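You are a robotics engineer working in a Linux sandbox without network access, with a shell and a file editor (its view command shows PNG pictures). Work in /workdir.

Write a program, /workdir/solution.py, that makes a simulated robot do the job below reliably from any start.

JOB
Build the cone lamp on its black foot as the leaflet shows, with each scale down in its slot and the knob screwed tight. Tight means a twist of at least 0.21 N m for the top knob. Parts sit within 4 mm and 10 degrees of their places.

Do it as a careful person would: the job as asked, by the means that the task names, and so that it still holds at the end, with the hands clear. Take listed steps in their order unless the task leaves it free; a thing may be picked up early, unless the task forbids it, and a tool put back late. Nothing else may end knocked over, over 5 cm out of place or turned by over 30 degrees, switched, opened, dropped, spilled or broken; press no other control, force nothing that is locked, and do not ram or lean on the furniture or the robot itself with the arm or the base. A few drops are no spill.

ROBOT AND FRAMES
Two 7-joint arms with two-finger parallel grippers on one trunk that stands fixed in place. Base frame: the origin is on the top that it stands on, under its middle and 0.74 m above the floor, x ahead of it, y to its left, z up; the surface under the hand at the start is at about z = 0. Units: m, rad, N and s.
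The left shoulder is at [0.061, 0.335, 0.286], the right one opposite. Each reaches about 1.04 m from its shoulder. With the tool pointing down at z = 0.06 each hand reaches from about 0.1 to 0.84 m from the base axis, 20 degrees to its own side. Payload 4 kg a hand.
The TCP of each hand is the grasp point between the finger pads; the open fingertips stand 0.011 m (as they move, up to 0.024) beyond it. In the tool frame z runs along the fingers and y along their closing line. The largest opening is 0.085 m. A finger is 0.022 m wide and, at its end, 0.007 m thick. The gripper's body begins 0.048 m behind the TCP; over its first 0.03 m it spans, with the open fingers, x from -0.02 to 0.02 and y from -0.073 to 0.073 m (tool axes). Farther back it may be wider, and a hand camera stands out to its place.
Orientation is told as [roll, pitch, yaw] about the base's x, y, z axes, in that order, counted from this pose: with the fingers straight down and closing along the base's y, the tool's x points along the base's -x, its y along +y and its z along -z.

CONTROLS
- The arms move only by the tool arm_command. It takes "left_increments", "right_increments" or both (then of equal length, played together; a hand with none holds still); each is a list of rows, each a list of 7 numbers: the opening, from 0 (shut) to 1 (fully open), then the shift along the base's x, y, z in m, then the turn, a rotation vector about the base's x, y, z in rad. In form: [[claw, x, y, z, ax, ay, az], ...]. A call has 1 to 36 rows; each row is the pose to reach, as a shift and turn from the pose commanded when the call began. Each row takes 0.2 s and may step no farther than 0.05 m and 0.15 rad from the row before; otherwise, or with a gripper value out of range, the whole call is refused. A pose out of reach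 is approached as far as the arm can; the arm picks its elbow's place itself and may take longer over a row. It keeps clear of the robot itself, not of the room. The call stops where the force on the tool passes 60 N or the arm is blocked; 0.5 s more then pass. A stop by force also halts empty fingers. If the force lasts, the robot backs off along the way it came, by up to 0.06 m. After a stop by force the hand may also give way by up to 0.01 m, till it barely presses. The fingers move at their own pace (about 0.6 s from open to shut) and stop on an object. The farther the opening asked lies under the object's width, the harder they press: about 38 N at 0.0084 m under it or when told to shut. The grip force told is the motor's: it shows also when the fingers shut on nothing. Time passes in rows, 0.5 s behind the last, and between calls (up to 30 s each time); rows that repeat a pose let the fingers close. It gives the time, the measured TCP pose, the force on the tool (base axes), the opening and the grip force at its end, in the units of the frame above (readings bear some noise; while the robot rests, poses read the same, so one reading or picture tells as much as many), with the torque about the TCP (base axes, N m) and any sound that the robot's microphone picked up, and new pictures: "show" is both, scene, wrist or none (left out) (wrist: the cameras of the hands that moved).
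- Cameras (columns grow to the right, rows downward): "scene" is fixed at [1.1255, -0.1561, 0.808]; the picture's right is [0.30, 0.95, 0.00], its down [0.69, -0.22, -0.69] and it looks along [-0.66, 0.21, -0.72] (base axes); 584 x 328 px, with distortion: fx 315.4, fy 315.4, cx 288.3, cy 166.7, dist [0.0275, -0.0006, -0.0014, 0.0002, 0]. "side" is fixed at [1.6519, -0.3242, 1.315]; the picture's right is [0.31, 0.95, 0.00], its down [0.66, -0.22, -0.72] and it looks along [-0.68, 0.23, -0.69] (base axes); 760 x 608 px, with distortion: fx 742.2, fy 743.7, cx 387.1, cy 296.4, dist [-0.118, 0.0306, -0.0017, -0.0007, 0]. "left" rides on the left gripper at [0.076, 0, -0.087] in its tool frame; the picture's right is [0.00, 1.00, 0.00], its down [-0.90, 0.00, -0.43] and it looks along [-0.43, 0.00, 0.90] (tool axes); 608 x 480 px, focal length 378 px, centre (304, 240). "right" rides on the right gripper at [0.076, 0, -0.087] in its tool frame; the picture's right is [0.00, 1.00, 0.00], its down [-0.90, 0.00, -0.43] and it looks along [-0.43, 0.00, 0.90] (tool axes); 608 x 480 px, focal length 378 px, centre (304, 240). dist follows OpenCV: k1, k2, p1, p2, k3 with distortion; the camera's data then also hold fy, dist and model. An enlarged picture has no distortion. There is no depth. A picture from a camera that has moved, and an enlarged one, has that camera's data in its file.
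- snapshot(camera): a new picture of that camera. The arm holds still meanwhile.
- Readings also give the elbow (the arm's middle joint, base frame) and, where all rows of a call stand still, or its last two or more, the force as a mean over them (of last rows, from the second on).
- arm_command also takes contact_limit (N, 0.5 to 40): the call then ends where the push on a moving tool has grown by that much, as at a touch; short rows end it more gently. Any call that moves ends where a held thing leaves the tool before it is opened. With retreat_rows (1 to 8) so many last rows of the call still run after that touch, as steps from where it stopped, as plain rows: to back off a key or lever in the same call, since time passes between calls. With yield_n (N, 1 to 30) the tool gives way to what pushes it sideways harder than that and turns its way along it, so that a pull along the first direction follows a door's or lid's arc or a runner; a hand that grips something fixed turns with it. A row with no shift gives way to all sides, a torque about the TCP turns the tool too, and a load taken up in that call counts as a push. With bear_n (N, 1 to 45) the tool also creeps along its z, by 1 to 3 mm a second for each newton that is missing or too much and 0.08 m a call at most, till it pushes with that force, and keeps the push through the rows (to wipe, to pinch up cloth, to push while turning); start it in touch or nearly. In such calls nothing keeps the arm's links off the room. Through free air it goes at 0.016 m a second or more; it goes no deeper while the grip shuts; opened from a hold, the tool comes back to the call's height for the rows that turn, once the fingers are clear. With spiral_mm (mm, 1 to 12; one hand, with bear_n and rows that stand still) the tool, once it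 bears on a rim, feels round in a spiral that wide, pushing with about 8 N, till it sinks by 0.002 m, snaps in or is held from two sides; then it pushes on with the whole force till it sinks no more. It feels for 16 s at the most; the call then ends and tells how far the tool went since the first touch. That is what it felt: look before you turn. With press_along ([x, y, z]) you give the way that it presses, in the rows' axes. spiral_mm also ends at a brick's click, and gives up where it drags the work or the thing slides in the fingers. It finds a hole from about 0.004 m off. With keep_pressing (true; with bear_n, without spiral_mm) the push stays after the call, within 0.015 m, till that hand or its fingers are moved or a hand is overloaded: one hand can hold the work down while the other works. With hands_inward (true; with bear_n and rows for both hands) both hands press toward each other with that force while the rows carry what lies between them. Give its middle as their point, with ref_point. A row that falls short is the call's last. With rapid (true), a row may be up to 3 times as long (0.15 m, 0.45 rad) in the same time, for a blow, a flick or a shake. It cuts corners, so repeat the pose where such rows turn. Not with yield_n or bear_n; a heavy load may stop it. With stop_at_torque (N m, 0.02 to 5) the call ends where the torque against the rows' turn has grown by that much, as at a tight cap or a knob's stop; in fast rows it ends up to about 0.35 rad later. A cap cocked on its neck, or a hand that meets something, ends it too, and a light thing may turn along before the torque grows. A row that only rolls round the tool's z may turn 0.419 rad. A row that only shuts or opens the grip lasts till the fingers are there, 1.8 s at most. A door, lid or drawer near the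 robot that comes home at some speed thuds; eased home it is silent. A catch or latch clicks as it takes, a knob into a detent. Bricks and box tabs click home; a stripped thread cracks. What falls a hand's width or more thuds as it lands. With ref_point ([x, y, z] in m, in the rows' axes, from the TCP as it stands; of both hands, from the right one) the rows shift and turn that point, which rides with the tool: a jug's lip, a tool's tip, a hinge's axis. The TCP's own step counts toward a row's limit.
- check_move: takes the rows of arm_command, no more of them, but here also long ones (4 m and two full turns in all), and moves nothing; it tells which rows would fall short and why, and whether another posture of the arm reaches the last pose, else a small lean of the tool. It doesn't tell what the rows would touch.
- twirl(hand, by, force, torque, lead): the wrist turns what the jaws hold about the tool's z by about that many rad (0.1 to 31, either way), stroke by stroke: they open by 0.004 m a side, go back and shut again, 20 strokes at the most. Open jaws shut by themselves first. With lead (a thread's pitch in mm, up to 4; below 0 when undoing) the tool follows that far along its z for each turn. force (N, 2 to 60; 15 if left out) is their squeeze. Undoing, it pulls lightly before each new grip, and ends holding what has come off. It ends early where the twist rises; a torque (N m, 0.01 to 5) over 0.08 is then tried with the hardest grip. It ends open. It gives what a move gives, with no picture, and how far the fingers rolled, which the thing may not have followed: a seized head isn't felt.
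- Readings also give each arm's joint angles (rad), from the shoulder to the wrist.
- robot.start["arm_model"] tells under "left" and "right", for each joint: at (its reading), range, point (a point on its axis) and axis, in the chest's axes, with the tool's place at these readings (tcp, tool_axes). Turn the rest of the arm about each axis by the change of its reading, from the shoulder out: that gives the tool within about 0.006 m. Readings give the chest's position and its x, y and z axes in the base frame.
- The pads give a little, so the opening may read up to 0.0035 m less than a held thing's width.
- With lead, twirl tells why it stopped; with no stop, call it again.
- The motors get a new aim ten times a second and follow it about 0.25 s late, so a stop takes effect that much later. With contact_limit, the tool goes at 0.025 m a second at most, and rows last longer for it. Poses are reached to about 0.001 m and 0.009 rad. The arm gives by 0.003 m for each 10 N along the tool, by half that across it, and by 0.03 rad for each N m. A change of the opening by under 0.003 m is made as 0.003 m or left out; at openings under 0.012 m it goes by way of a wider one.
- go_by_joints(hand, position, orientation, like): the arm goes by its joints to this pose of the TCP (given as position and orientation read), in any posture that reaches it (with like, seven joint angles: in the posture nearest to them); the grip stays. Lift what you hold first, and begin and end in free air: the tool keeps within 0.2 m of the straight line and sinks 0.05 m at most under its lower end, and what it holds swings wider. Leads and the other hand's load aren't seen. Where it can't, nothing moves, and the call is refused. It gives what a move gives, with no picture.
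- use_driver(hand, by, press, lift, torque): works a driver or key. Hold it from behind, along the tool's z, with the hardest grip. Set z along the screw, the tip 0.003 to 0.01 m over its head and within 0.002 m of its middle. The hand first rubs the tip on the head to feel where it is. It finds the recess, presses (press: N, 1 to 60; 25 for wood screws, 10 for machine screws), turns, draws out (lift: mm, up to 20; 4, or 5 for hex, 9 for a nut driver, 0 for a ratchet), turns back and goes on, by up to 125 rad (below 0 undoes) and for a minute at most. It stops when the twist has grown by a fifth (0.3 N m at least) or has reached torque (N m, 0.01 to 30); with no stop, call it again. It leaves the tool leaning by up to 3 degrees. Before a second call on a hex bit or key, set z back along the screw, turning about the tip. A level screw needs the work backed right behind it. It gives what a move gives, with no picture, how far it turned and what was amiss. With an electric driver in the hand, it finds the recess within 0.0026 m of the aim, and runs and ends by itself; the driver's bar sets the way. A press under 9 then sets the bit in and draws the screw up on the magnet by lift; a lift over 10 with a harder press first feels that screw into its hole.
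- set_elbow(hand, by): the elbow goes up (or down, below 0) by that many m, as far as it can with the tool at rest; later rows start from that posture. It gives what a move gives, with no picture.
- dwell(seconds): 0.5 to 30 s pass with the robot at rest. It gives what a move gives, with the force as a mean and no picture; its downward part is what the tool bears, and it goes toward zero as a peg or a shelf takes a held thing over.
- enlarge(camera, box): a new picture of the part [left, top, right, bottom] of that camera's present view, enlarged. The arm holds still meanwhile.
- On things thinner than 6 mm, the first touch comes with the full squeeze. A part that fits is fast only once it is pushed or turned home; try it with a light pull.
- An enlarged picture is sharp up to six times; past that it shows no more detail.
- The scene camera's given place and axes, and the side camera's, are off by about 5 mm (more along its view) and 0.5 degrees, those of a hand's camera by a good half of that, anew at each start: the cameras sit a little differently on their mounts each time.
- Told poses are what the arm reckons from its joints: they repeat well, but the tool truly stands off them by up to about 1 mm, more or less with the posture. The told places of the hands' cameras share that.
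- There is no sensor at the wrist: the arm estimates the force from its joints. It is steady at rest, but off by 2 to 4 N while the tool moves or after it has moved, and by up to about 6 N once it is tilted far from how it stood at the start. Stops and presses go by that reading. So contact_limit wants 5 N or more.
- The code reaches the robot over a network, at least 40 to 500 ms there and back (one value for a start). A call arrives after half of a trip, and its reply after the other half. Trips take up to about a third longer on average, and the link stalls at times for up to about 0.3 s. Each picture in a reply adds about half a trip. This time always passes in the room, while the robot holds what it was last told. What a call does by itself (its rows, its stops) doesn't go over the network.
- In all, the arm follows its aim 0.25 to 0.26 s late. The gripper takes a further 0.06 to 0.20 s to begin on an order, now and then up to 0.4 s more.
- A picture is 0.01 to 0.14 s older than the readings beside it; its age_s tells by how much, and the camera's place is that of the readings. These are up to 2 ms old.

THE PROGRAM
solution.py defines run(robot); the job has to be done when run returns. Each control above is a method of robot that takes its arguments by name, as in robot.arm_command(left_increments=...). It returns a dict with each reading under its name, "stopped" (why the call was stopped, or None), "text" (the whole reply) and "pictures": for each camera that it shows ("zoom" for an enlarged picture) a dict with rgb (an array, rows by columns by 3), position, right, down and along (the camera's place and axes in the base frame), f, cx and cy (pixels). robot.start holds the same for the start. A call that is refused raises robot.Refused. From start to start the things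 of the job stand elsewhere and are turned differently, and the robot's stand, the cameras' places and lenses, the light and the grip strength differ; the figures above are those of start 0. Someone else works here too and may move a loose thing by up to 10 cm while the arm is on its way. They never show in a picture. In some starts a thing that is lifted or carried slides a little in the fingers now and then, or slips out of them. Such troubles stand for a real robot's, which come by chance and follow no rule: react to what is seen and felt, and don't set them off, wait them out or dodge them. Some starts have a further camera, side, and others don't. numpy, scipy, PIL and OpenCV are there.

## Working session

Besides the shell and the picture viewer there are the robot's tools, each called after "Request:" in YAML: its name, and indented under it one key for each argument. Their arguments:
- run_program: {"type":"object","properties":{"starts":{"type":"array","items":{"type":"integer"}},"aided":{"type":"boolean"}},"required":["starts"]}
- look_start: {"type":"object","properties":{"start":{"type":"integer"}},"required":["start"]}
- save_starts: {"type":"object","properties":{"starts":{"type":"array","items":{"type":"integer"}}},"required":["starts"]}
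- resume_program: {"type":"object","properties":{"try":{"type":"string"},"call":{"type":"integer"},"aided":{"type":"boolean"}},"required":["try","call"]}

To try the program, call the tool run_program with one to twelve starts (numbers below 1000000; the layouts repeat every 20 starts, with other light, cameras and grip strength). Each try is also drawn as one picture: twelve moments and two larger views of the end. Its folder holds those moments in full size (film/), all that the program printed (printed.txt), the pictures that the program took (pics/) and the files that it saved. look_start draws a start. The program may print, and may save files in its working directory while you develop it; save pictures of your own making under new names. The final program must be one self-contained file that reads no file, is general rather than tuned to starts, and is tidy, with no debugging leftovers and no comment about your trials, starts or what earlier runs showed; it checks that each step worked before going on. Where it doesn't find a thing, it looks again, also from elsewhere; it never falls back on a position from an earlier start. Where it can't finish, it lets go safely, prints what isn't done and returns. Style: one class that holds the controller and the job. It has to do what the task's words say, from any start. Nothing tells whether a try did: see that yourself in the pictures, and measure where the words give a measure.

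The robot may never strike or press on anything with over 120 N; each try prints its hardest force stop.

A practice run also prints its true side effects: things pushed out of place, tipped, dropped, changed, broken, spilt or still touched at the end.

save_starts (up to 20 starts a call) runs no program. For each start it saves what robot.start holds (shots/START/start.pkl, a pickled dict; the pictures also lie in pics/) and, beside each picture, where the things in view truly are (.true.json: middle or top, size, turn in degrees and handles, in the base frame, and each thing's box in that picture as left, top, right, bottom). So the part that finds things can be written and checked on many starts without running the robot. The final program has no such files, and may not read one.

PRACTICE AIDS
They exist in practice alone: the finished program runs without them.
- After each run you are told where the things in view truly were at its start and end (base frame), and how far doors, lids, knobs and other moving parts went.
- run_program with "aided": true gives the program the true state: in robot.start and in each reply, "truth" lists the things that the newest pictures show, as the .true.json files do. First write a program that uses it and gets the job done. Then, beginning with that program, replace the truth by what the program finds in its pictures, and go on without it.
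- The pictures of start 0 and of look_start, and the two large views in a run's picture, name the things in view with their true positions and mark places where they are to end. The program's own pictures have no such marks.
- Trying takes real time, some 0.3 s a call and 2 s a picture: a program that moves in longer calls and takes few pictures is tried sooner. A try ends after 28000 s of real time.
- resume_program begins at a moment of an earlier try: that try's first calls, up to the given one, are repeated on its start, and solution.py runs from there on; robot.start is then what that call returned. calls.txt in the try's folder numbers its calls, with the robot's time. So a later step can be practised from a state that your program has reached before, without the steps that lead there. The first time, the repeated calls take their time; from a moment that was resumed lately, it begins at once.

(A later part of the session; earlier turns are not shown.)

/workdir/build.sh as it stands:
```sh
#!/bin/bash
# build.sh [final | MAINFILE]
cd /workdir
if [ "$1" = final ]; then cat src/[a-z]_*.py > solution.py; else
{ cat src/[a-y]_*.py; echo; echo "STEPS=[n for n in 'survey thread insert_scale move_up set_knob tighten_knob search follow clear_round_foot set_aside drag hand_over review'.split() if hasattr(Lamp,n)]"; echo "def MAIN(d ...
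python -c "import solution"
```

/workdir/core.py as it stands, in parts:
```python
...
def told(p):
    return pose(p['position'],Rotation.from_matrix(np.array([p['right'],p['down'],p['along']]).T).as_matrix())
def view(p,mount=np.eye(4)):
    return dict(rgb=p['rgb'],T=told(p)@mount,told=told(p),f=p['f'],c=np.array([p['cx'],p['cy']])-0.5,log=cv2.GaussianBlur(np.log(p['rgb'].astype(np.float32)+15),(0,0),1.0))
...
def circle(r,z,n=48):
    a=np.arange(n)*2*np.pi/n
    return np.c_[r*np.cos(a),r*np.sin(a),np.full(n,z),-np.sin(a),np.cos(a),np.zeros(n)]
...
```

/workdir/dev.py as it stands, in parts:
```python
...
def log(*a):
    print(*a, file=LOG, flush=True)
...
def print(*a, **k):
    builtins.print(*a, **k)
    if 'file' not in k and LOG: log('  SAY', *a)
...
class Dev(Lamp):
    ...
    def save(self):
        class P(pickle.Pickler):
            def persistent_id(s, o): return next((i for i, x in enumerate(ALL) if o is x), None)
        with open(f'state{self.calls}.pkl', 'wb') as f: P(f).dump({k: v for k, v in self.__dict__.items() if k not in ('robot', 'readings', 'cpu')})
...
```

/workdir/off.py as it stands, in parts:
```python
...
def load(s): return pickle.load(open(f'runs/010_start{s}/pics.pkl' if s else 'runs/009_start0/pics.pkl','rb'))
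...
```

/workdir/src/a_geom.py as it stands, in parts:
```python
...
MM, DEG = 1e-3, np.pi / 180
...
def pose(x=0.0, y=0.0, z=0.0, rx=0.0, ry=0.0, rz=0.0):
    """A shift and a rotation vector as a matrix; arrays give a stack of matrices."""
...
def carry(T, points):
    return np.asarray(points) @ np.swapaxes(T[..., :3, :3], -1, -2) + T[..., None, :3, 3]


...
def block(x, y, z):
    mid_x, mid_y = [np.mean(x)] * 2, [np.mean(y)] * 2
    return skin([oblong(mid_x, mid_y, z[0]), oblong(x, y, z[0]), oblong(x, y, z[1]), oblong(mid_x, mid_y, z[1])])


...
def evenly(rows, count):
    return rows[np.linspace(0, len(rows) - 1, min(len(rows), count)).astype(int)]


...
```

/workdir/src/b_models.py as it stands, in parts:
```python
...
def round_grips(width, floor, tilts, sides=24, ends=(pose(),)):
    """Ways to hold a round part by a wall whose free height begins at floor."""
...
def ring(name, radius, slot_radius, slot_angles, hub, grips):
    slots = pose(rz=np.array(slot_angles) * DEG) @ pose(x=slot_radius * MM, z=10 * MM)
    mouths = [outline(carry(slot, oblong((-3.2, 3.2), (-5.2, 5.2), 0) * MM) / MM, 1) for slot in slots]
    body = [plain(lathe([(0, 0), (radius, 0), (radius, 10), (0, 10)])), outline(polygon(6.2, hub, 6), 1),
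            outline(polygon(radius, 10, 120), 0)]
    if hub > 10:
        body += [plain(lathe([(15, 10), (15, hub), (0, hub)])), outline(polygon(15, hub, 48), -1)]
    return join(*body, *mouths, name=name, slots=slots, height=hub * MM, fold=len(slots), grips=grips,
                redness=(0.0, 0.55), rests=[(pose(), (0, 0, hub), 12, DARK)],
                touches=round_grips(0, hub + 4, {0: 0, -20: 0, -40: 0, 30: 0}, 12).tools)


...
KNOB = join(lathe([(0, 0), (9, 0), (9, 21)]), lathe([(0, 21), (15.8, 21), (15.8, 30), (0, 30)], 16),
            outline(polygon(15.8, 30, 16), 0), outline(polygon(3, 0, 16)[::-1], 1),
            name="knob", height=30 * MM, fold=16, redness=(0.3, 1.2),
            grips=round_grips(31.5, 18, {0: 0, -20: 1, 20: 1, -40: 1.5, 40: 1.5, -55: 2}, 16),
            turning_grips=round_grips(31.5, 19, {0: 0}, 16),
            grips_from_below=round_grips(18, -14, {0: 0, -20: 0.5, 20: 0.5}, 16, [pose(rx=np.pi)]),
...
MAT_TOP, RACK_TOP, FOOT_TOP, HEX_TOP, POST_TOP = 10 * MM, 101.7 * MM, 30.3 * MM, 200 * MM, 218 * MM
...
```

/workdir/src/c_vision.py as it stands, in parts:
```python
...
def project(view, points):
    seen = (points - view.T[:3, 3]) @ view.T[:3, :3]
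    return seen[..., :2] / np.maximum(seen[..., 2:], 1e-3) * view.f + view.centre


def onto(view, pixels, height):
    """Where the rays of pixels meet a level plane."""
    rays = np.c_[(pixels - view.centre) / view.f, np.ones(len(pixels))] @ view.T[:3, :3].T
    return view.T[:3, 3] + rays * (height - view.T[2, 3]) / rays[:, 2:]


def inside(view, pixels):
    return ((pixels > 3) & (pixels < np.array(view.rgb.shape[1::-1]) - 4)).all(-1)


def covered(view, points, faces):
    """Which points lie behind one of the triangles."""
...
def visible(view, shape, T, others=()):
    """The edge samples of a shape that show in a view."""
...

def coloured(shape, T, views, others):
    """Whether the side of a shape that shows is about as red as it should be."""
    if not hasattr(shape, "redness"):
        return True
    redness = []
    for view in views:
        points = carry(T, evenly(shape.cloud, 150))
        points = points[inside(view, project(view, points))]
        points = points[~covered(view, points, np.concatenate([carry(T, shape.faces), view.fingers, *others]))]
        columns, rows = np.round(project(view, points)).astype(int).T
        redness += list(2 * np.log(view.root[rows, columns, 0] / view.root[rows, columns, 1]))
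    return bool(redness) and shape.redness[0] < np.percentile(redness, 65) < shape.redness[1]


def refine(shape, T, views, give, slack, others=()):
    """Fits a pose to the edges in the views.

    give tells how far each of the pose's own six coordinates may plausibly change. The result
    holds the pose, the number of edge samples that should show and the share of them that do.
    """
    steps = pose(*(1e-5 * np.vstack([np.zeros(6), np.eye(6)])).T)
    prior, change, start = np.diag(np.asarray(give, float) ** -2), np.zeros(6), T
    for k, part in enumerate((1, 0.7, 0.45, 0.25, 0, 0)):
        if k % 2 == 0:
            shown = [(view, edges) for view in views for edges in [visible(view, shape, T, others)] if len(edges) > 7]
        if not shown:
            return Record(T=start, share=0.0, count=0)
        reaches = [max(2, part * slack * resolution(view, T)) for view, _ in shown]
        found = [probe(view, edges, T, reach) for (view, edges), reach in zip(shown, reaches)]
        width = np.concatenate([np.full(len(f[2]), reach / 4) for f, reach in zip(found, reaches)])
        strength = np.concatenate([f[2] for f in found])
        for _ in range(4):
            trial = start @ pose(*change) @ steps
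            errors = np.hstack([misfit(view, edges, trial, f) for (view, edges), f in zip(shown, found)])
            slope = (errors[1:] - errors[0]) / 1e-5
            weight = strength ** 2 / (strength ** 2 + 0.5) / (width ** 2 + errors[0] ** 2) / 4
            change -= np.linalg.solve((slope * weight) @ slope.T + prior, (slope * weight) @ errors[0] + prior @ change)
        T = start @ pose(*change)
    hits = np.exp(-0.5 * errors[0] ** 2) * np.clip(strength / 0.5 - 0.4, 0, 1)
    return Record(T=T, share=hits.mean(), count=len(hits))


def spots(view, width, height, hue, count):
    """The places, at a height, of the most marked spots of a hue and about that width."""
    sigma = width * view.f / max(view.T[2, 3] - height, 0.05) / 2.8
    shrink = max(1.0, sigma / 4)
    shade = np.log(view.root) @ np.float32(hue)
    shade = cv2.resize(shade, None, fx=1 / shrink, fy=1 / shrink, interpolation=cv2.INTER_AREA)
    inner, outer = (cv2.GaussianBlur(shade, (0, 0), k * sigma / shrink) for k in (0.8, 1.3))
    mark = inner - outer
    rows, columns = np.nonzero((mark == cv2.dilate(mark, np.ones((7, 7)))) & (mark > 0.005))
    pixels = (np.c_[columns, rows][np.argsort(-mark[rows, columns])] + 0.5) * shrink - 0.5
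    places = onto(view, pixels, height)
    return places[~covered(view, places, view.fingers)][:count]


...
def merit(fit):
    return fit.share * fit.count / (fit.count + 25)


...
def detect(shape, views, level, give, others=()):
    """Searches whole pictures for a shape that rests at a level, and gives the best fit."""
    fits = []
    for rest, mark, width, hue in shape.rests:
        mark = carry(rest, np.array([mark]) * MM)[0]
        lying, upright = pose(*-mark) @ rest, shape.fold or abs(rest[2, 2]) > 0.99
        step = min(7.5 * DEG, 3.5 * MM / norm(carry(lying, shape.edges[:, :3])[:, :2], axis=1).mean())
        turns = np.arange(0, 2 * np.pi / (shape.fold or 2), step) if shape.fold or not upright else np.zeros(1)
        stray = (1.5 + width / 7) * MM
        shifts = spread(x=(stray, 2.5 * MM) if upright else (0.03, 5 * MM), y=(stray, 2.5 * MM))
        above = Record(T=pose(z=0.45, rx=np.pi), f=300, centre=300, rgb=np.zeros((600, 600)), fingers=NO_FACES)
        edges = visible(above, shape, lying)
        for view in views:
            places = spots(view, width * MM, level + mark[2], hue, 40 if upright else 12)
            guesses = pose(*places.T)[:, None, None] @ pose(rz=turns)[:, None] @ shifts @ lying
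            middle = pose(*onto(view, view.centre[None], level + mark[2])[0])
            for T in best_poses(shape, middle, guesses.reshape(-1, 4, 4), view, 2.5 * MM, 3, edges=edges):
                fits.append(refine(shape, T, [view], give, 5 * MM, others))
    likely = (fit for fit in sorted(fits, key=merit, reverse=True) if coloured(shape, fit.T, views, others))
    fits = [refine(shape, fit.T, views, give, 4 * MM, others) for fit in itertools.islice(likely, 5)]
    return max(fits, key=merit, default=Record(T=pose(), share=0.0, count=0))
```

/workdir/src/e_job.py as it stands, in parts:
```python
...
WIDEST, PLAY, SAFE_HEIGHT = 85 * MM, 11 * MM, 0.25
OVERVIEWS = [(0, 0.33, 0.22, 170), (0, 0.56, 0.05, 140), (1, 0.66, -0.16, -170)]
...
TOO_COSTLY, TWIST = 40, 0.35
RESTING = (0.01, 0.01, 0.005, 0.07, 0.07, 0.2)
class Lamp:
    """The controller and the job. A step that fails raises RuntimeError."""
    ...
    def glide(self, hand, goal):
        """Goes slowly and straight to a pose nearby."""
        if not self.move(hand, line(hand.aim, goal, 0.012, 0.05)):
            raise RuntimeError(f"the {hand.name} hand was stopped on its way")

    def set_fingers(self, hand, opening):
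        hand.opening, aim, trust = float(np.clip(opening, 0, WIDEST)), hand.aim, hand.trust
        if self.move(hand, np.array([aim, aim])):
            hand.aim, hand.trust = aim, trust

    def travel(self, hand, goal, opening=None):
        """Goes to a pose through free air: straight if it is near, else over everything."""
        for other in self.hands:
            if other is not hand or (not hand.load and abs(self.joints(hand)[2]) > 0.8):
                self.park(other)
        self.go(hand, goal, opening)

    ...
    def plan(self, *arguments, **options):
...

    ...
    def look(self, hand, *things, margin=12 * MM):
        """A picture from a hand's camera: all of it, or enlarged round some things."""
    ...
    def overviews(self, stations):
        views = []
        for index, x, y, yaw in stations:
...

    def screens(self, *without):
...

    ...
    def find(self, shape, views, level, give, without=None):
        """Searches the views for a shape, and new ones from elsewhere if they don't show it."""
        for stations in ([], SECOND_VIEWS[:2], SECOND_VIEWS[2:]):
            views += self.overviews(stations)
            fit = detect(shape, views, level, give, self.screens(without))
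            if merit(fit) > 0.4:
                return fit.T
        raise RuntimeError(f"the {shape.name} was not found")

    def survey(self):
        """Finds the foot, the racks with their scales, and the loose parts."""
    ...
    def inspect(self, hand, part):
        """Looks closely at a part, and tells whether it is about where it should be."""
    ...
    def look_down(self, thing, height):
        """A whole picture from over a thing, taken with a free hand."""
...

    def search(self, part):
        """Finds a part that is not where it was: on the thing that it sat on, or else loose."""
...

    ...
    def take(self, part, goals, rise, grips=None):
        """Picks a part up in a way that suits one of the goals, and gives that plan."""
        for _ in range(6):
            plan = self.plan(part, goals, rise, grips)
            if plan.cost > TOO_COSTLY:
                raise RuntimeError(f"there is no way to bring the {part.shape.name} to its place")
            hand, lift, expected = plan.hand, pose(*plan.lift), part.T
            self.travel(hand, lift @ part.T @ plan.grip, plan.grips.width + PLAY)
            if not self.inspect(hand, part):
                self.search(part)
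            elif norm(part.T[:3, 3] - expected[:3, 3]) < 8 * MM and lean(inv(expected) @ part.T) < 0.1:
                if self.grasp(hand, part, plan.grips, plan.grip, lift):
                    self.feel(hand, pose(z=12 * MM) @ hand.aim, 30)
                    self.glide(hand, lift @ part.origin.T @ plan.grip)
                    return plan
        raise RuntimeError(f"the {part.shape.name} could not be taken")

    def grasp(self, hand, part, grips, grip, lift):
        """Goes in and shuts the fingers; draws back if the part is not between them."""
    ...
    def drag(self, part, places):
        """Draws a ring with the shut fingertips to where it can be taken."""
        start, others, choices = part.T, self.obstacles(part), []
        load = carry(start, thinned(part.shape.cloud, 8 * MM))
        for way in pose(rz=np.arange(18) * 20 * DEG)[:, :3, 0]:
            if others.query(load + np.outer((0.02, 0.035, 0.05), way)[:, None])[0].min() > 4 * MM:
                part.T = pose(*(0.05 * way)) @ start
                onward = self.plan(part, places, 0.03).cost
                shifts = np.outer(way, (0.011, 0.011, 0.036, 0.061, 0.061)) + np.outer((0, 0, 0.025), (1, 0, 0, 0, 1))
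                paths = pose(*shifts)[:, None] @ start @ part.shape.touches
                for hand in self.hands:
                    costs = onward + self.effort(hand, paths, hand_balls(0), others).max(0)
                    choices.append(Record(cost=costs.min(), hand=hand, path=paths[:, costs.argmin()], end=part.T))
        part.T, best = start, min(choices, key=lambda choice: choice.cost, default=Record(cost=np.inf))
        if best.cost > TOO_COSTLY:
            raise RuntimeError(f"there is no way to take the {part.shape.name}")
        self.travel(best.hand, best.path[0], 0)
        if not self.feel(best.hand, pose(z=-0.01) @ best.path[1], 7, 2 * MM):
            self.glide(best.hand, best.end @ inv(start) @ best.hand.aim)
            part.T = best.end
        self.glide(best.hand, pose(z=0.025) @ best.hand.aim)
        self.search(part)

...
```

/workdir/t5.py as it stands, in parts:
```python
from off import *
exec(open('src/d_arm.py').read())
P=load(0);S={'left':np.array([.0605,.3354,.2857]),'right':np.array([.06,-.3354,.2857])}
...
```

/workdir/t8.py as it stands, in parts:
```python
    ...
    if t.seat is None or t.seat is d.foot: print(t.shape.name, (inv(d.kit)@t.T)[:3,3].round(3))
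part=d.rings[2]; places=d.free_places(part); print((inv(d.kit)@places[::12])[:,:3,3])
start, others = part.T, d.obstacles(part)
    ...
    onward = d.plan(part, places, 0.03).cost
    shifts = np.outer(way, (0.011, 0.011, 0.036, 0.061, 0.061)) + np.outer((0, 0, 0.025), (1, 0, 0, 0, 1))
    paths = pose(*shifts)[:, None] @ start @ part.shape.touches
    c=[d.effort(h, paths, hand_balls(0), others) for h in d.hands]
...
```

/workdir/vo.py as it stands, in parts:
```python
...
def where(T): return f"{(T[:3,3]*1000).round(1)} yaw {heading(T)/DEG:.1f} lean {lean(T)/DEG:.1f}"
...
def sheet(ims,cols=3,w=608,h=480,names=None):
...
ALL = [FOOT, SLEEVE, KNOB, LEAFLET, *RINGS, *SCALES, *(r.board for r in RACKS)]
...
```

View /workdir/v/a.png

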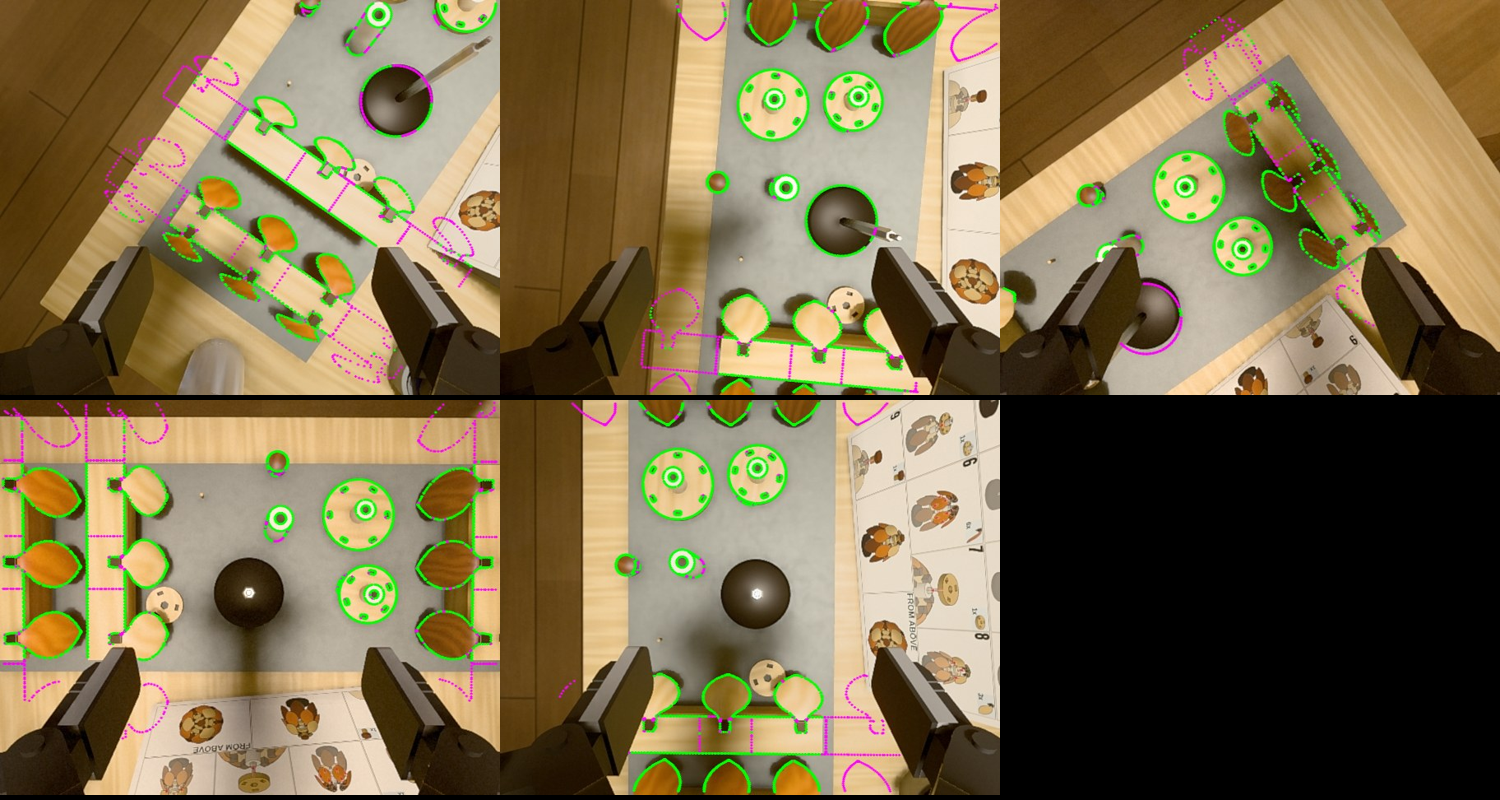

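```bash
cd /workdir && cat > ed.py <<'EOF'
def sub(path, old, new, n=1):
    s=open(path).read(); assert s.count(old)>=1, (path, old); assert n==0 or s.count(old)==n, (path, old, s.count(old)); open(path,'w').write(s.replace(old,new))
def cut(path, first, upto, new):
    s=open(path).read(); a=s.index(first); b=s.index(upto,a) if upto else len(s); open(path,'w').write(s[:a]+new+s[b:])
A,B,C,D,E='src/a_geom.py','src/b_models.py','src/c_vision.py','src/d_arm.py','src/e_job.py'
EOF
python - <<'EOF'
from ed import *
sub(C,"def spots(view, width, height, hue, count):","def spots(view, width, height, hue, count, others):")
sub(C,'''    places = onto(view, pixels, height)
    return places[~covered(view, places, view.fingers)][:count]''','''    places = onto(view, pixels[:5 * count], height)
    return places[~covered(view, places, np.concatenate([view.fingers, *others]))][:count]''')
sub(C,"hue, 40 if upright else 12)","hue, 40 if upright else 12, others)")
EOF
cat > t7.py <<'EOF'
from vo import *
import time,re
for d0 in sys.argv[1:]:
    def VV(n):
        d=pickle.load(open(d0+f'/v{n}.pkl','rb'));v=Record(**d);v.slopes={}
        v.root=cv2.GaussianBlur(np.sqrt(v.rgb.astype(np.float32)+8),(0,0),0.8);return v
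    class U(pickle.Unpickler):
        def persistent_load(s,i): return ALL[i]
    fs=sorted(glob.glob(d0+'/state*.pkl'),key=lambda p:int(p.split('state')[-1][:-4]))
    if not fs: continue
    L=Lamp.__new__(Lamp); L.__dict__.update(U(open(fs[0],'rb')).load())
    vs=[VV(n) for n in (1,2,3,9,15)]
    for v in vs: v.T=v.told@L.hands[v.hand=='right'].mount
    parts=[*L.rings,L.sleeve,L.knob]; line=f'{d0[5:]}:'; t=time.time()
    for i,p in enumerate(parts):
        f=detect(p.shape,vs,MAT_TOP/2,RESTING,L.screens(*parts[i:]))
        c=lambda T:carry(T,[[0,0,p.shape.height/2]])[0]
        # the best false match: with the true one masked
        p.T,old=f.T,p.T
        g=detect(p.shape,vs,MAT_TOP/2,RESTING,L.screens(*parts[i+1:])+[carry(pose(*c(f.T)[:2],0.1),block((-50,50),(-50,50),(-100,0)).faces)])
        line+=f' {norm(c(f.T)-c(old))*1000:.0f} {merit(f):.2f}/{merit(g):.2f} |'
    print(line,round(time.time()-t))
EOF
python t7.py runs/029_* > /tmp/a.txt & python t7.py runs/024_*; wait; cat /tmp/a.txt
```

```text
024_start1: 0 0.87/0.54 | 0 0.83/0.38 | 0 0.82/0.41 | 0 0.63/0.22 | 0 0.75/0.41 | 8
024_start11: 0 0.79/0.54 | 0 0.73/0.14 | 0 0.77/0.24 | 0 0.66/0.27 | 0 0.69/0.42 | 8
024_start12: 0 0.81/0.56 | 0 0.88/0.18 | 0 0.89/0.39 | 0 0.72/0.27 | 0 0.72/0.66 | 7
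024_start13: 0 0.89/0.52 | 0 0.90/0.29 | 0 0.87/0.40 | 0 0.73/0.35 | 0 0.67/0.34 | 8
024_start16: 0 0.71/0.53 | 0 0.85/0.31 | 0 0.84/0.36 | 0 0.70/0.28 | 0 0.76/0.65 | 8
024_start2: 0 0.92/0.58 | 0 0.90/0.09 | 0 0.84/0.38 | 0 0.74/0.38 | 0 0.78/0.66 | 8
024_start3: 0 0.94/0.57 | 0 0.92/0.17 | 0 0.77/0.28 | 0 0.82/0.33 | 0 0.74/0.42 | 8
024_start4: 0 0.79/0.53 | 0 0.82/0.12 | 0 0.80/0.23 | 0 0.73/0.33 | 0 0.68/0.44 | 8
024_start5: 0 0.86/0.51 | 0 0.84/0.24 | 0 0.86/0.33 | 0 0.64/0.39 | 0 0.74/0.42 | 8
024_start7: 0 0.91/0.56 | 0 0.90/0.16 | 0 0.91/0.41 | 0 0.75/0.29 | 0 0.77/0.46 | 8
024_start8: 0 0.90/0.54 | 0 0.85/0.15 | 0 0.71/0.40 | 0 0.71/0.25 | 0 0.78/0.65 | 8
024_start9: 0 0.89/0.44 | 0 0.86/0.11 | 0 0.89/0.22 | 0 0.77/0.34 | 0 0.71/0.61 | 8
029_start10: 0 0.87/0.52 | 0 0.85/0.16 | 0 0.66/0.19 | 0 0.71/0.35 | 0 0.75/0.39 | 8
029_start14: 0 0.91/0.55 | 0 0.92/0.37 | 0 0.76/0.37 | 0 0.76/0.30 | 0 0.72/0.44 | 8
029_start15: 0 0.88/0.54 | 0 0.89/0.16 | 0 0.79/0.40 | 0 0.73/0.38 | 0 0.73/0.39 | 7
029_start17: 0 0.92/0.53 | 0 0.91/0.19 | 310 0.87/0.40 | 0 0.75/0.24 | 0 0.80/0.65 | 8
029_start18: 0 0.82/0.47 | 0 0.83/0.29 | 0 0.84/0.42 | 0 0.57/0.33 | 0 0.70/0.45 | 8
029_start19: 0 0.92/0.54 | 0 0.90/0.15 | 0 0.87/0.38 | 0 0.75/0.34 | 0 0.69/0.39 | 8
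029_start24: 0 0.80/0.47 | 0 0.80/0.13 | 0 0.80/0.33 | 0 0.72/0.22 | 0 0.68/0.37 | 8
029_start25: 0 0.89/0.52 | 0 0.87/0.21 | 0 0.89/0.39 | 0 0.64/0.40 | 0 0.73/0.67 | 8
029_start27: 0 0.92/0.57 | 0 0.90/0.16 | 0 0.89/0.39 | 0 0.74/0.31 | 0 0.76/0.38 | 8
029_start32: 0 0.82/0.58 | 0 0.93/0.34 | 0 0.85/0.25 | 0 0.72/0.27 | 0 0.66/0.64 | 8
029_start33: 0 0.94/0.57 | 0 0.92/0.30 | 0 0.91/0.38 | 0 0.79/0.26 | 0 0.75/0.40 | 8
029_start6: 0 0.82/0.57 | 0 0.79/0.14 | 0 0.81/0.36 | 0 0.63/0.27 | 0 0.74/0.32 | 8
```

```bash
cd /workdir && cat > t10.py <<'EOF'
from vo import *
ims=[];names=[]
for d0 in sys.argv[1:]:
    def VV(n):
        d=pickle.load(open(d0+f'/v{n}.pkl','rb'));v=Record(**d);v.slopes={}
        v.root=cv2.GaussianBlur(np.sqrt(v.rgb.astype(np.float32)+8),(0,0),0.8);return v
    class U(pickle.Unpickler):
        def persistent_load(s,i): return ALL[i]
    fs=sorted(glob.glob(d0+'/state*.pkl'),key=lambda p:int(p.split('state')[-1][:-4]))
    L=Lamp.__new__(Lamp); L.__dict__.update(U(open(fs[0],'rb')).load())
    vs=[VV(n) for n in (1,2,3,9,15)]
    for v in vs: v.T=v.told@L.hands[v.hand=='right'].mount
    p=L.knob
    g=detect(p.shape,vs,MAT_TOP/2,RESTING,L.screens()+[carry(pose(*p.T[:2,3],0.1),block((-50,50),(-50,50),(-100,0)).faces)])
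    print(d0,where(inv(L.kit)@g.T),round(g.share,2),g.count,[len(visible(v,KNOB,g.T,L.screens())) for v in vs])
    v=max(vs,key=lambda v:len(visible(v,KNOB,g.T,L.screens())))
    im=v.rgb.copy(); u=project(v,g.T[None,:3,3])[0].astype(int); cv2.circle(im,tuple(u),25,(0,255,0),1); ims.append(im)
sheet(ims,3,400,316)
EOF
python t10.py runs/024_start12 runs/024_start16 runs/029_start25 runs/029_start32 runs/024_start7 runs/029_start18
```

```text
runs/024_start12 [ 15.9 -74.5  -3.7] yaw 59.7 lean 4.2 0.88 75 [12, 13, 16, 17, 17]
runs/024_start16 [ 17.9 -74.5  -5.2] yaw 54.9 lean 2.3 0.86 75 [4, 8, 12, 11, 11]
runs/029_start25 [-23.1 -71.   -4.3] yaw 64.0 lean 2.7 0.87 82 [16, 12, 8, 13, 13]
runs/029_start32 [ 17.2 -74.3  -3.6] yaw 61.9 lean 3.2 0.79 101 [13, 15, 18, 18, 18]
runs/024_start7 [-289.   -86.2   -9.4] yaw 60.4 lean 12.2 0.5 273 [88, 43, 0, 73, 73]
runs/029_start18 [-290.1  -86.4  -10.1] yaw 60.3 lean 11.4 0.49 283 [88, 50, 0, 72, 72]
```

View /workdir/v/a.png

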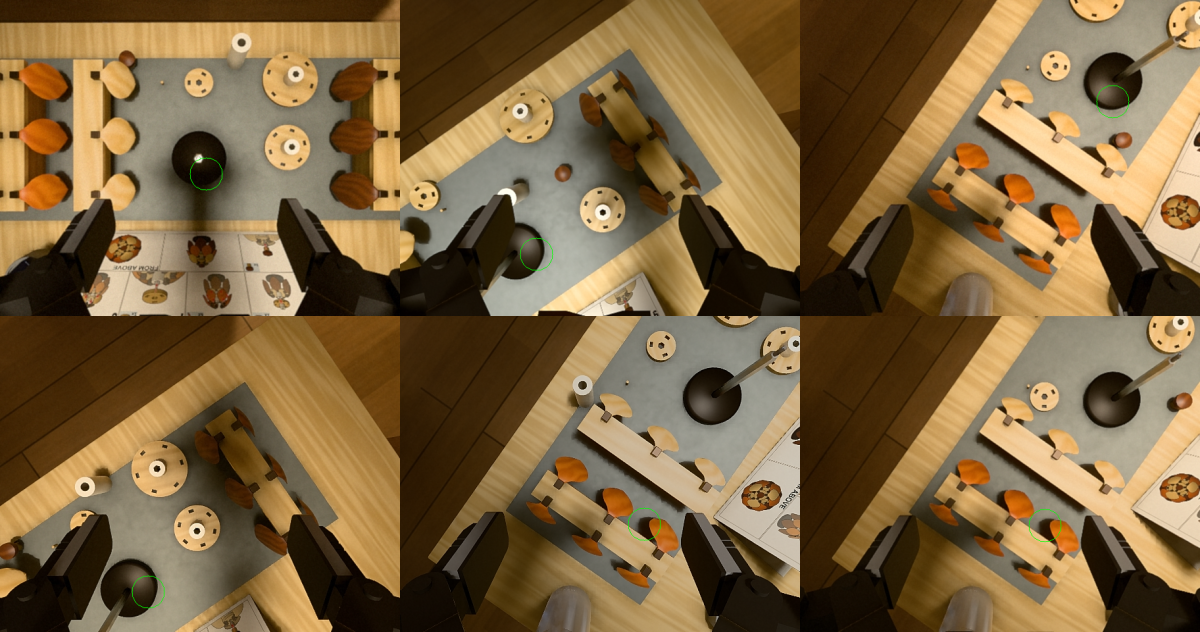

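```bash
cd /workdir && python - <<'EOF'
from ed import *
cut(C,"def coloured(","def refine(",'''def plausible(shape, T, views, others):
    """Whether one of the views shows a fair part of a loose shape, about as red as it should be."""
    if not hasattr(shape, "redness"):
        return True
    samples, faces, redness = carry(T, evenly(shape.cloud, 150)), [carry(T, shape.faces), *others], []
    for view in views:
        points = samples[inside(view, project(view, samples))]
        points = points[~covered(view, points, np.concatenate([view.fingers, *faces]))]
        columns, rows = np.round(project(view, points)).astype(int).T
        redness.append(2 * np.log(view.root[rows, columns, 0] / view.root[rows, columns, 1]))
    low, high = shape.redness
    return max(map(len, redness)) > 18 and low < np.percentile(np.concatenate(redness), 65) < high


''')
sub(C,"if coloured(shape","if plausible(shape")
sub(E,'''            if merit(fit) > 0.4:
                return fit.T
        raise RuntimeError(f"the {shape.name} was not found")''','''            if merit(fit) > (0.52 if hasattr(shape, "grips") else 0.4):
                break
        if merit(fit) < 0.4:
            raise RuntimeError(f"the {shape.name} was not found")
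        return fit.T''')
sub(E,'''            if plan.cost > TOO_COSTLY:
                raise RuntimeError(f"there is no way to bring''','''            if plan.cost > TOO_COSTLY:
                self.search(part)
                raise RuntimeError(f"there is no way to bring''')
sub(E,'''        if best.cost > TOO_COSTLY:
            raise''','''        if best.cost > TOO_COSTLY:
            self.search(part)
            raise''')
EOF
python t7.py runs/029_* > /tmp/a.txt & python t7.py runs/024_*; wait; cat /tmp/a.txt; sed -i 's/^part=d.rings\[2\];/d.rings[2].T=pose(.329,.053,.01); part=d.rings[2];/' t8.py; python t8.py | tail -18
```

```text
024_start1: 0 0.87/0.54 | 0 0.83/0.15 | 0 0.82/0.41 | 0 0.63/0.22 | 0 0.75/0.41 | 8
024_start11: 0 0.79/0.54 | 0 0.73/0.14 | 0 0.77/0.14 | 0 0.66/0.27 | 0 0.69/0.42 | 8
024_start12: 0 0.81/0.56 | 0 0.88/0.18 | 0 0.89/0.39 | 0 0.72/0.27 | 0 0.72/0.66 | 8
024_start13: 0 0.89/0.51 | 0 0.90/0.29 | 0 0.87/0.40 | 0 0.73/0.35 | 0 0.67/0.34 | 8
024_start16: 0 0.71/0.53 | 0 0.85/0.31 | 0 0.84/0.36 | 0 0.70/0.28 | 0 0.76/0.65 | 8
024_start2: 0 0.92/0.58 | 0 0.90/0.09 | 0 0.84/0.38 | 0 0.74/0.38 | 0 0.78/0.66 | 8
024_start3: 0 0.94/0.57 | 0 0.92/0.17 | 0 0.77/0.28 | 0 0.82/0.33 | 0 0.74/0.42 | 8
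024_start4: 0 0.79/0.53 | 0 0.82/0.12 | 0 0.80/0.20 | 0 0.73/0.33 | 0 0.68/0.44 | 8
024_start5: 0 0.86/0.51 | 0 0.84/0.24 | 0 0.86/0.33 | 0 0.64/0.39 | 0 0.74/0.42 | 8
024_start7: 0 0.91/0.56 | 0 0.90/0.16 | 0 0.91/0.41 | 0 0.75/0.29 | 0 0.77/0.46 | 8
024_start8: 0 0.90/0.54 | 0 0.85/0.15 | 0 0.71/0.40 | 0 0.71/0.25 | 0 0.78/0.65 | 8
024_start9: 0 0.89/0.42 | 0 0.86/0.11 | 0 0.89/0.17 | 0 0.77/0.34 | 0 0.71/0.61 | 8
029_start10: 0 0.87/0.52 | 0 0.85/0.16 | 0 0.66/0.14 | 0 0.71/0.35 | 0 0.75/0.39 | 8
029_start14: 0 0.91/0.55 | 0 0.92/0.37 | 0 0.76/0.37 | 0 0.76/0.30 | 0 0.72/0.44 | 8
029_start15: 0 0.88/0.54 | 0 0.89/0.16 | 0 0.79/0.40 | 0 0.73/0.38 | 0 0.73/0.39 | 8
029_start17: 0 0.92/0.53 | 0 0.91/0.19 | 310 0.87/0.40 | 0 0.75/0.24 | 0 0.80/0.65 | 8
029_start18: 0 0.82/0.47 | 0 0.83/0.29 | 0 0.84/0.42 | 0 0.57/0.33 | 0 0.70/0.45 | 8
029_start19: 0 0.92/0.52 | 0 0.90/0.15 | 0 0.87/0.38 | 0 0.75/0.34 | 0 0.69/0.39 | 8
029_start24: 0 0.80/0.47 | 0 0.80/0.13 | 0 0.80/0.33 | 0 0.72/0.22 | 0 0.68/0.37 | 8
029_start25: 0 0.89/0.52 | 0 0.87/0.13 | 0 0.89/0.39 | 0 0.64/0.40 | 0 0.73/0.67 | 8
029_start27: 0 0.92/0.57 | 0 0.90/0.16 | 0 0.89/0.39 | 0 0.74/0.31 | 0 0.76/0.38 | 8
029_start32: 0 0.82/0.58 | 0 0.93/0.34 | 0 0.85/0.25 | 0 0.72/0.27 | 0 0.66/0.64 | 8
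029_start33: 0 0.94/0.57 | 0 0.92/0.30 | 0 0.91/0.38 | 0 0.79/0.26 | 0 0.75/0.40 | 8
029_start6: 0 0.82/0.57 | 0 0.79/0.14 | 0 0.81/0.36 | 0 0.63/0.27 | 0 0.74/0.32 | 8
kit az 45 gap 16 onward 56.5 [array([ 1., 59.,  4., 56.,  3.]), array([ 0., 59.,  3., 55.,  2.])]
kit az 65 gap 28 onward 58.4 [array([ 1., 67.,  2.,  5., 60.]), array([ 0., 67.,  1.,  4., 60.])]
kit az 85 gap 22 onward 60.3 [array([ 1., 62., 75., 76., 77.]), array([ 1., 62., 75., 76., 77.])]
kit az 105 gap 7 onward 69.3 [array([88., 80., 72., 91., 81.]), array([ 0., 71., 89., 91., 80.])]
kit az 125 gap 0 onward 76.9 [array([90., 89., 92., 92., 90.]), array([91., 92., 90., 92., 91.])]
kit az 145 gap 1 onward 89.9 [array([61., 90., 90., 91., 88.]), array([60., 90., 90., 90., 88.])]
kit az 165 gap 0 onward 97.9 [array([86., 87., 90., 90., 88.]), array([86., 87., 91., 91., 88.])]
kit az -175 gap 0 onward 97.2 [array([82., 82., 90., 91., 89.]), array([81., 90., 85., 91., 89.])]
kit az -155 gap 1 onward 98.4 [array([88., 87., 91., 93., 87.]), array([82., 76., 91., 93., 88.])]
kit az -135 gap 0 onward 79.5 [array([72., 67., 87., 93., 90.]), array([72., 67., 87., 93., 90.])]
kit az -115 gap 1 onward 6.3 [array([67., 61., 87., 80., 70.]), array([67., 61., 87., 80., 70.])]
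kit az -95 gap 16 onward 2.6 [array([79., 75., 78., 68., 80.]), array([78., 74., 77., 68., 79.])]
kit az -75 gap 25 onward 2.0 [array([69., 64., 60.,  1., 62.]), array([68., 64., 59.,  0., 61.])]
kit az -55 gap 31 onward 2.7 [array([70., 67.,  2.,  0.,  0.]), array([70., 67.,  2.,  0.,  0.])]
kit az -35 gap 21 onward 1.3 [array([58.,  2.,  1., 64., 64.]), array([58.,  2.,  1., 64., 64.])]
kit az -15 gap 9 onward 0.4 [array([59.,  5.,  5.,  2.,  2.]), array([58.,  4.,  4.,  1.,  1.])]
kit az 5 gap 6 onward 1.4 [array([ 0., 57.,  0.,  0.,  0.]), array([ 0., 57.,  0.,  0.,  0.])]
kit az 25 gap 6 onward 1.4 [array([ 2., 59.,  1.,  0.,  0.]), array([ 2., 59.,  1.,  0.,  0.])]
```

```bash
cd /workdir && python - <<'EOF'
from ed import *
sub(C,'''    return max(fits, key=merit, default=Record(T=pose(), share=0.0, count=0))''','''    fits = [fit for fit in fits if plausible(shape, fit.T, views, others)]
    return max(fits, key=merit, default=Record(T=pose(), share=0.0, count=0))''')
sub(B,"touches=round_grips(0, hub + 4, {0: 0, -20: 0, -40: 0, 30: 0}, 12).tools)","touches=pose(x=((15 if hub > 10 else radius) - 6) * MM)\n                @ round_grips(0, hub + 4, dict.fromkeys((0, -15, -30, -45, 15, 30), 0), 18).tools)")
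sub(E,'''        for way in pose(rz=np.arange(18) * 20 * DEG)[:, :3, 0]:
''','''        for facing in pose(*start[:3, 3], rz=np.arange(18) * 20 * DEG):
            way = facing[:3, 0]
''')
sub(E,'''np.outer(way, (0.011, 0.011, 0.036, 0.061, 0.061)) + np.outer((0, 0, 0.025), (1, 0, 0, 0, 1))
                paths = pose(*shifts)[:, None] @ start @ part.shape.touches''','''np.outer(way, (0, 0, 0.025, 0.05, 0.05)) + np.outer((0, 0, 0.02), (1, 0, 0, 0, 1))
                paths = pose(*shifts)[:, None] @ facing @ part.shape.touches''')
sub(E,"self.glide(best.hand, pose(z=0.025) @ best.hand.aim)","self.glide(best.hand, pose(z=0.02) @ best.hand.aim)")
sub('t8.py','''np.outer(way, (0.011, 0.011, 0.036, 0.061, 0.061)) + np.outer((0, 0, 0.025), (1, 0, 0, 0, 1))
    paths = pose(*shifts)[:, None] @ start @''','''np.outer(way, (0, 0, 0.025, 0.05, 0.05)) + np.outer((0, 0, 0.02), (1, 0, 0, 0, 1))
    paths = pose(*shifts)[:, None] @ pose(*start[:3,3],rz=a*DEG) @''')
EOF
python t7.py runs/024_start12 runs/024_start16 runs/029_start25 runs/029_start32 runs/029_start17 runs/024_start3 & python t8.py | tail -6; wait
```

```text
kit az -75 gap 25 onward 2.0 [array([70., 63.,  1.,  6.,  4.]), array([69., 63.,  1.,  5.,  3.])]
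kit az -55 gap 31 onward 2.7 [array([63., 63.,  0., 56., 56.]), array([63., 63.,  2., 56., 56.])]
kit az -35 gap 21 onward 1.3 [array([5., 2., 1., 1., 1.]), array([5., 1., 0., 0., 0.])]
kit az -15 gap 9 onward 0.4 [array([0., 1., 0., 0., 0.]), array([0., 1., 0., 0., 0.])]
kit az 5 gap 6 onward 1.4 [array([0., 0., 1., 4., 4.]), array([0., 0., 1., 4., 4.])]
kit az 25 gap 6 onward 1.4 [array([0., 2., 0., 0., 0.]), array([0., 2., 0., 0., 0.])]
024_start12: 0 0.81/0.56 | 0 0.88/0.18 | 0 0.89/0.39 | 0 0.72/0.27 | 0 0.72/0.53 | 9
024_start16: 0 0.71/0.53 | 0 0.85/0.31 | 0 0.84/0.36 | 0 0.70/0.28 | 0 0.76/0.43 | 8
029_start25: 0 0.89/0.52 | 0 0.87/0.13 | 0 0.89/0.39 | 0 0.64/0.40 | 0 0.73/0.36 | 8
029_start32: 0 0.82/0.58 | 0 0.93/0.34 | 0 0.85/0.25 | 0 0.72/0.27 | 0 0.66/0.35 | 8
029_start17: 0 0.92/0.52 | 0 0.91/0.19 | 310 0.87/0.40 | 0 0.75/0.24 | 0 0.80/0.39 | 9
024_start3: 0 0.94/0.57 | 0 0.92/0.15 | 0 0.77/0.28 | 0 0.82/0.33 | 0 0.74/0.42 | 8
```

```bash
cd /workdir && grep -B7 -A8 "SAY Trying" runs/029_start32/log.txt | cut -c1-210; grep -h "left the tool" runs/024_*/log.txt | cut -c1-250; echo; for d in runs/029_* runs/024_*; do awk -v d=$d '/refine held/{r=$0} /locate held/{split(r,a,"share ");split($0,b,"share "); if (b[2]+0>a[2]+0.12) print d, step, $0} /^[a-z]/{step=$1" "$2" "$3}' $d/log.txt | cut -c1-150; done
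```

```text
   plan medium ring at [ 547.4 -176.1    9.1] yaw 59.6 lean 0.2: left cost 0.2 tool lean 25 lift [ 0.  0. 45.] posture [-0.5  1.2  1.7]
   plan medium ring at [ 547.4 -176.1    9.1] yaw 59.6 lean 0.2: left cost 0.2 tool lean 25 lift [ 0.  0. 45.] posture [-0.5  1.2  1.7]
    locate medium ring v44 [-0.2  1.2  0.2  0.2 -0.1  0.1] share 0.99 n 304
    feel #264 True off [-0.1 -0.3  0.1] F [-0.5 -1.  -1.5] M [ 1.5 -0.1  0.1]
    grip True w 30.0 f 28.0 F [-0.3 -0.9 -1.2]
    feel #266 True off [ 0.6 -0.   0.3] F [-0.8 -0.9 -2. ] M [ 1.4 -0.9 -1.3]
      #268 arm_command stopped in row 7 (left hand): the held thing left the tool; the commanded pose is now the measured one ['heard: thud']
  SAY Trying again: the medium ring slipped out of the fingers.
thread medium ring #268 t=426 cpu=19
   plan medium ring at [ 516.9 -144.6   10. ] yaw 59.8 lean 0.2: left cost 0.2 tool lean 25 lift [ 0.  0. 45.] posture [-0.4  1.3  1.9]
   plan medium ring at [ 516.9 -144.6   10. ] yaw 59.8 lean 0.2: left cost 0.2 tool lean 25 lift [ 0.  0. 45.] posture [-0.4  1.3  1.9]
    locate medium ring v45 [ -2.1 -10.7  -0.4   0.1   0.1  -0.6] share 0.97 n 313
   plan medium ring at [ 525.1 -151.8    9.6] yaw 59.2 lean 0.0: left cost 0.2 tool lean 25 lift [ 0.  0. 45.] posture [-0.5  1.1  1.7]
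    locate medium ring v46 [-0.3  0.   0.1  0.  -0.   0. ] share 0.99 n 306
    feel #275 True off [-0.1 -0.2  0. ] F [-1.8 -0.5 -0.7] M [ 0.1 -1.   0.2]
    grip True w 30.0 f 28.4 F [-1.9 -0.4 -0.1]
      #373 arm_command stopped in row 1 (left hand): the held thing left the tool; the commanded pose is now the measured one []
      #64 arm_command stopped in row 3 (left hand): the held thing left the tool; the commanded pose is now the measured one []

runs/029_start15 insert_scale large ring     locate held v31 [-0.2 -0.5  1.4 -0.5 -4.7  0.3] share 0.77 n 115
runs/029_start15 insert_scale large ring     locate held v42 [ 0.3  0.   1.8  0.4 -5.7 -0.3] share 0.78 n 115
runs/029_start15 insert_scale large ring     locate held v43 [ 1.2 -0.2  2.8  0.8 -0.7  0.2] share 0.75 n 116
runs/029_start15 thread medium ring     locate held v51 [-2.1 -0.   4.  -0.1  0.2  0.1] share 0.78 n 286
runs/029_start32 insert_scale large ring     locate held v34 [ 0.3  0.3  1.1  0.5 -3.2 -0. ] share 0.80 n 114
runs/029_start6 insert_scale large ring     locate held v28 [ 0.   0.4  1.9 -0.  -4.2 -0.3] share 0.80 n 114
runs/024_start13 insert_scale large ring     locate held v38 [ 0.2 -0.1  1.4 -0.4 -4.2  0.1] share 0.78 n 115
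runs/024_start13 insert_scale medium ring     locate held v59 [ 0.2  0.1  0.2 -0.2 -4.5  0.5] share 0.79 n 110
runs/024_start13 insert_scale medium ring     locate held v69 [-0.1  0.   0.4 -0.4 -3.6  0.3] share 0.82 n 106
runs/024_start16 set_knob #649 t=1093     locate held v126 [-0.4 -0.5  4.8  0.   1.8  0. ] share 0.80 n 122
runs/024_start4 insert_scale large ring     locate held v28 [ 0.2  0.2  1.7  0.1 -4.5  0.1] share 0.79 n 118
runs/024_start4 insert_scale large ring     locate held v47 [ 0.2  0.7  1.1  0.2 -4.8 -0.1] share 0.78 n 115
runs/024_start4 insert_scale medium ring     locate held v54 [ 0.2  0.2  1.  -0.1 -8.4  0.2] share 0.83 n 107
runs/024_start5 set_knob #552 t=954     locate held v87 [-0.1  0.1  4.2 -0.1  0.3 -0.2] share 0.87 n 120
runs/024_start8 insert_scale large ring     locate held v29 [-0.6  0.   0.4  0.  -3.4 -0.2] share 0.77 n 115
runs/024_start8 thread medium ring     locate held v47 [-6.8 -0.2 13.9  0.2 -0.   0.2] share 0.85 n 285
```

```bash
cd /workdir && cat > x2.py <<'EOF'
def MAIN(d):
    d.survey(); d.save()
    rng=np.random.default_rng(int(abs(d.knob.T[0,3])*1e6))
    low=int(os.getcwd().rstrip('/').split('start')[-1])%2==0 if 'start' in os.getcwd() else rng.random()<.5
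    log('mode low',low,os.getcwd())
    order=[d.scales[0][k] for k in (0,2,4)]+[d.scales[1][k] for k in (0,2,4)]+[d.scales[2][k] for k in (0,2)]
    for k,s in enumerate(order):
        try:
            plan=d.plan(s,s.T[None],0.02); hand=plan.hand; lift=pose(*plan.lift)
            d.travel(hand, lift@s.T@plan.grip, plan.grips.width+PLAY); d.inspect(hand,s)
            if not d.grasp(hand,s,plan.grips,plan.grip,lift): continue
            h=rng.uniform(.011,.07) if low else rng.uniform(.08,.22)
            d.glide(hand,pose(z=h)@hand.aim)
            if not low:
                goal=(d.foot.T-s.T)[:2,3]*rng.uniform(0,.7)
                d.glide(hand,pose(*goal,max(0,.2-h))@hand.aim)
            log('DROP',s.shape.name,round(h*1000),where(s.T))
            hand.load=None; d.set_fingers(hand,0.016); d.things=[t for t in d.things if t is not s]
            d.set_fingers(hand,WIDEST); d.look(hand); log('  view',d.nv)
            v=d.look_down(s,0.42); log('  top view',d.nv)
        except RuntimeError as e: log('ERR',e)
    d.overviews(OVERVIEWS)
EOF
./build.sh x2.py
```

```text
(no output)
```

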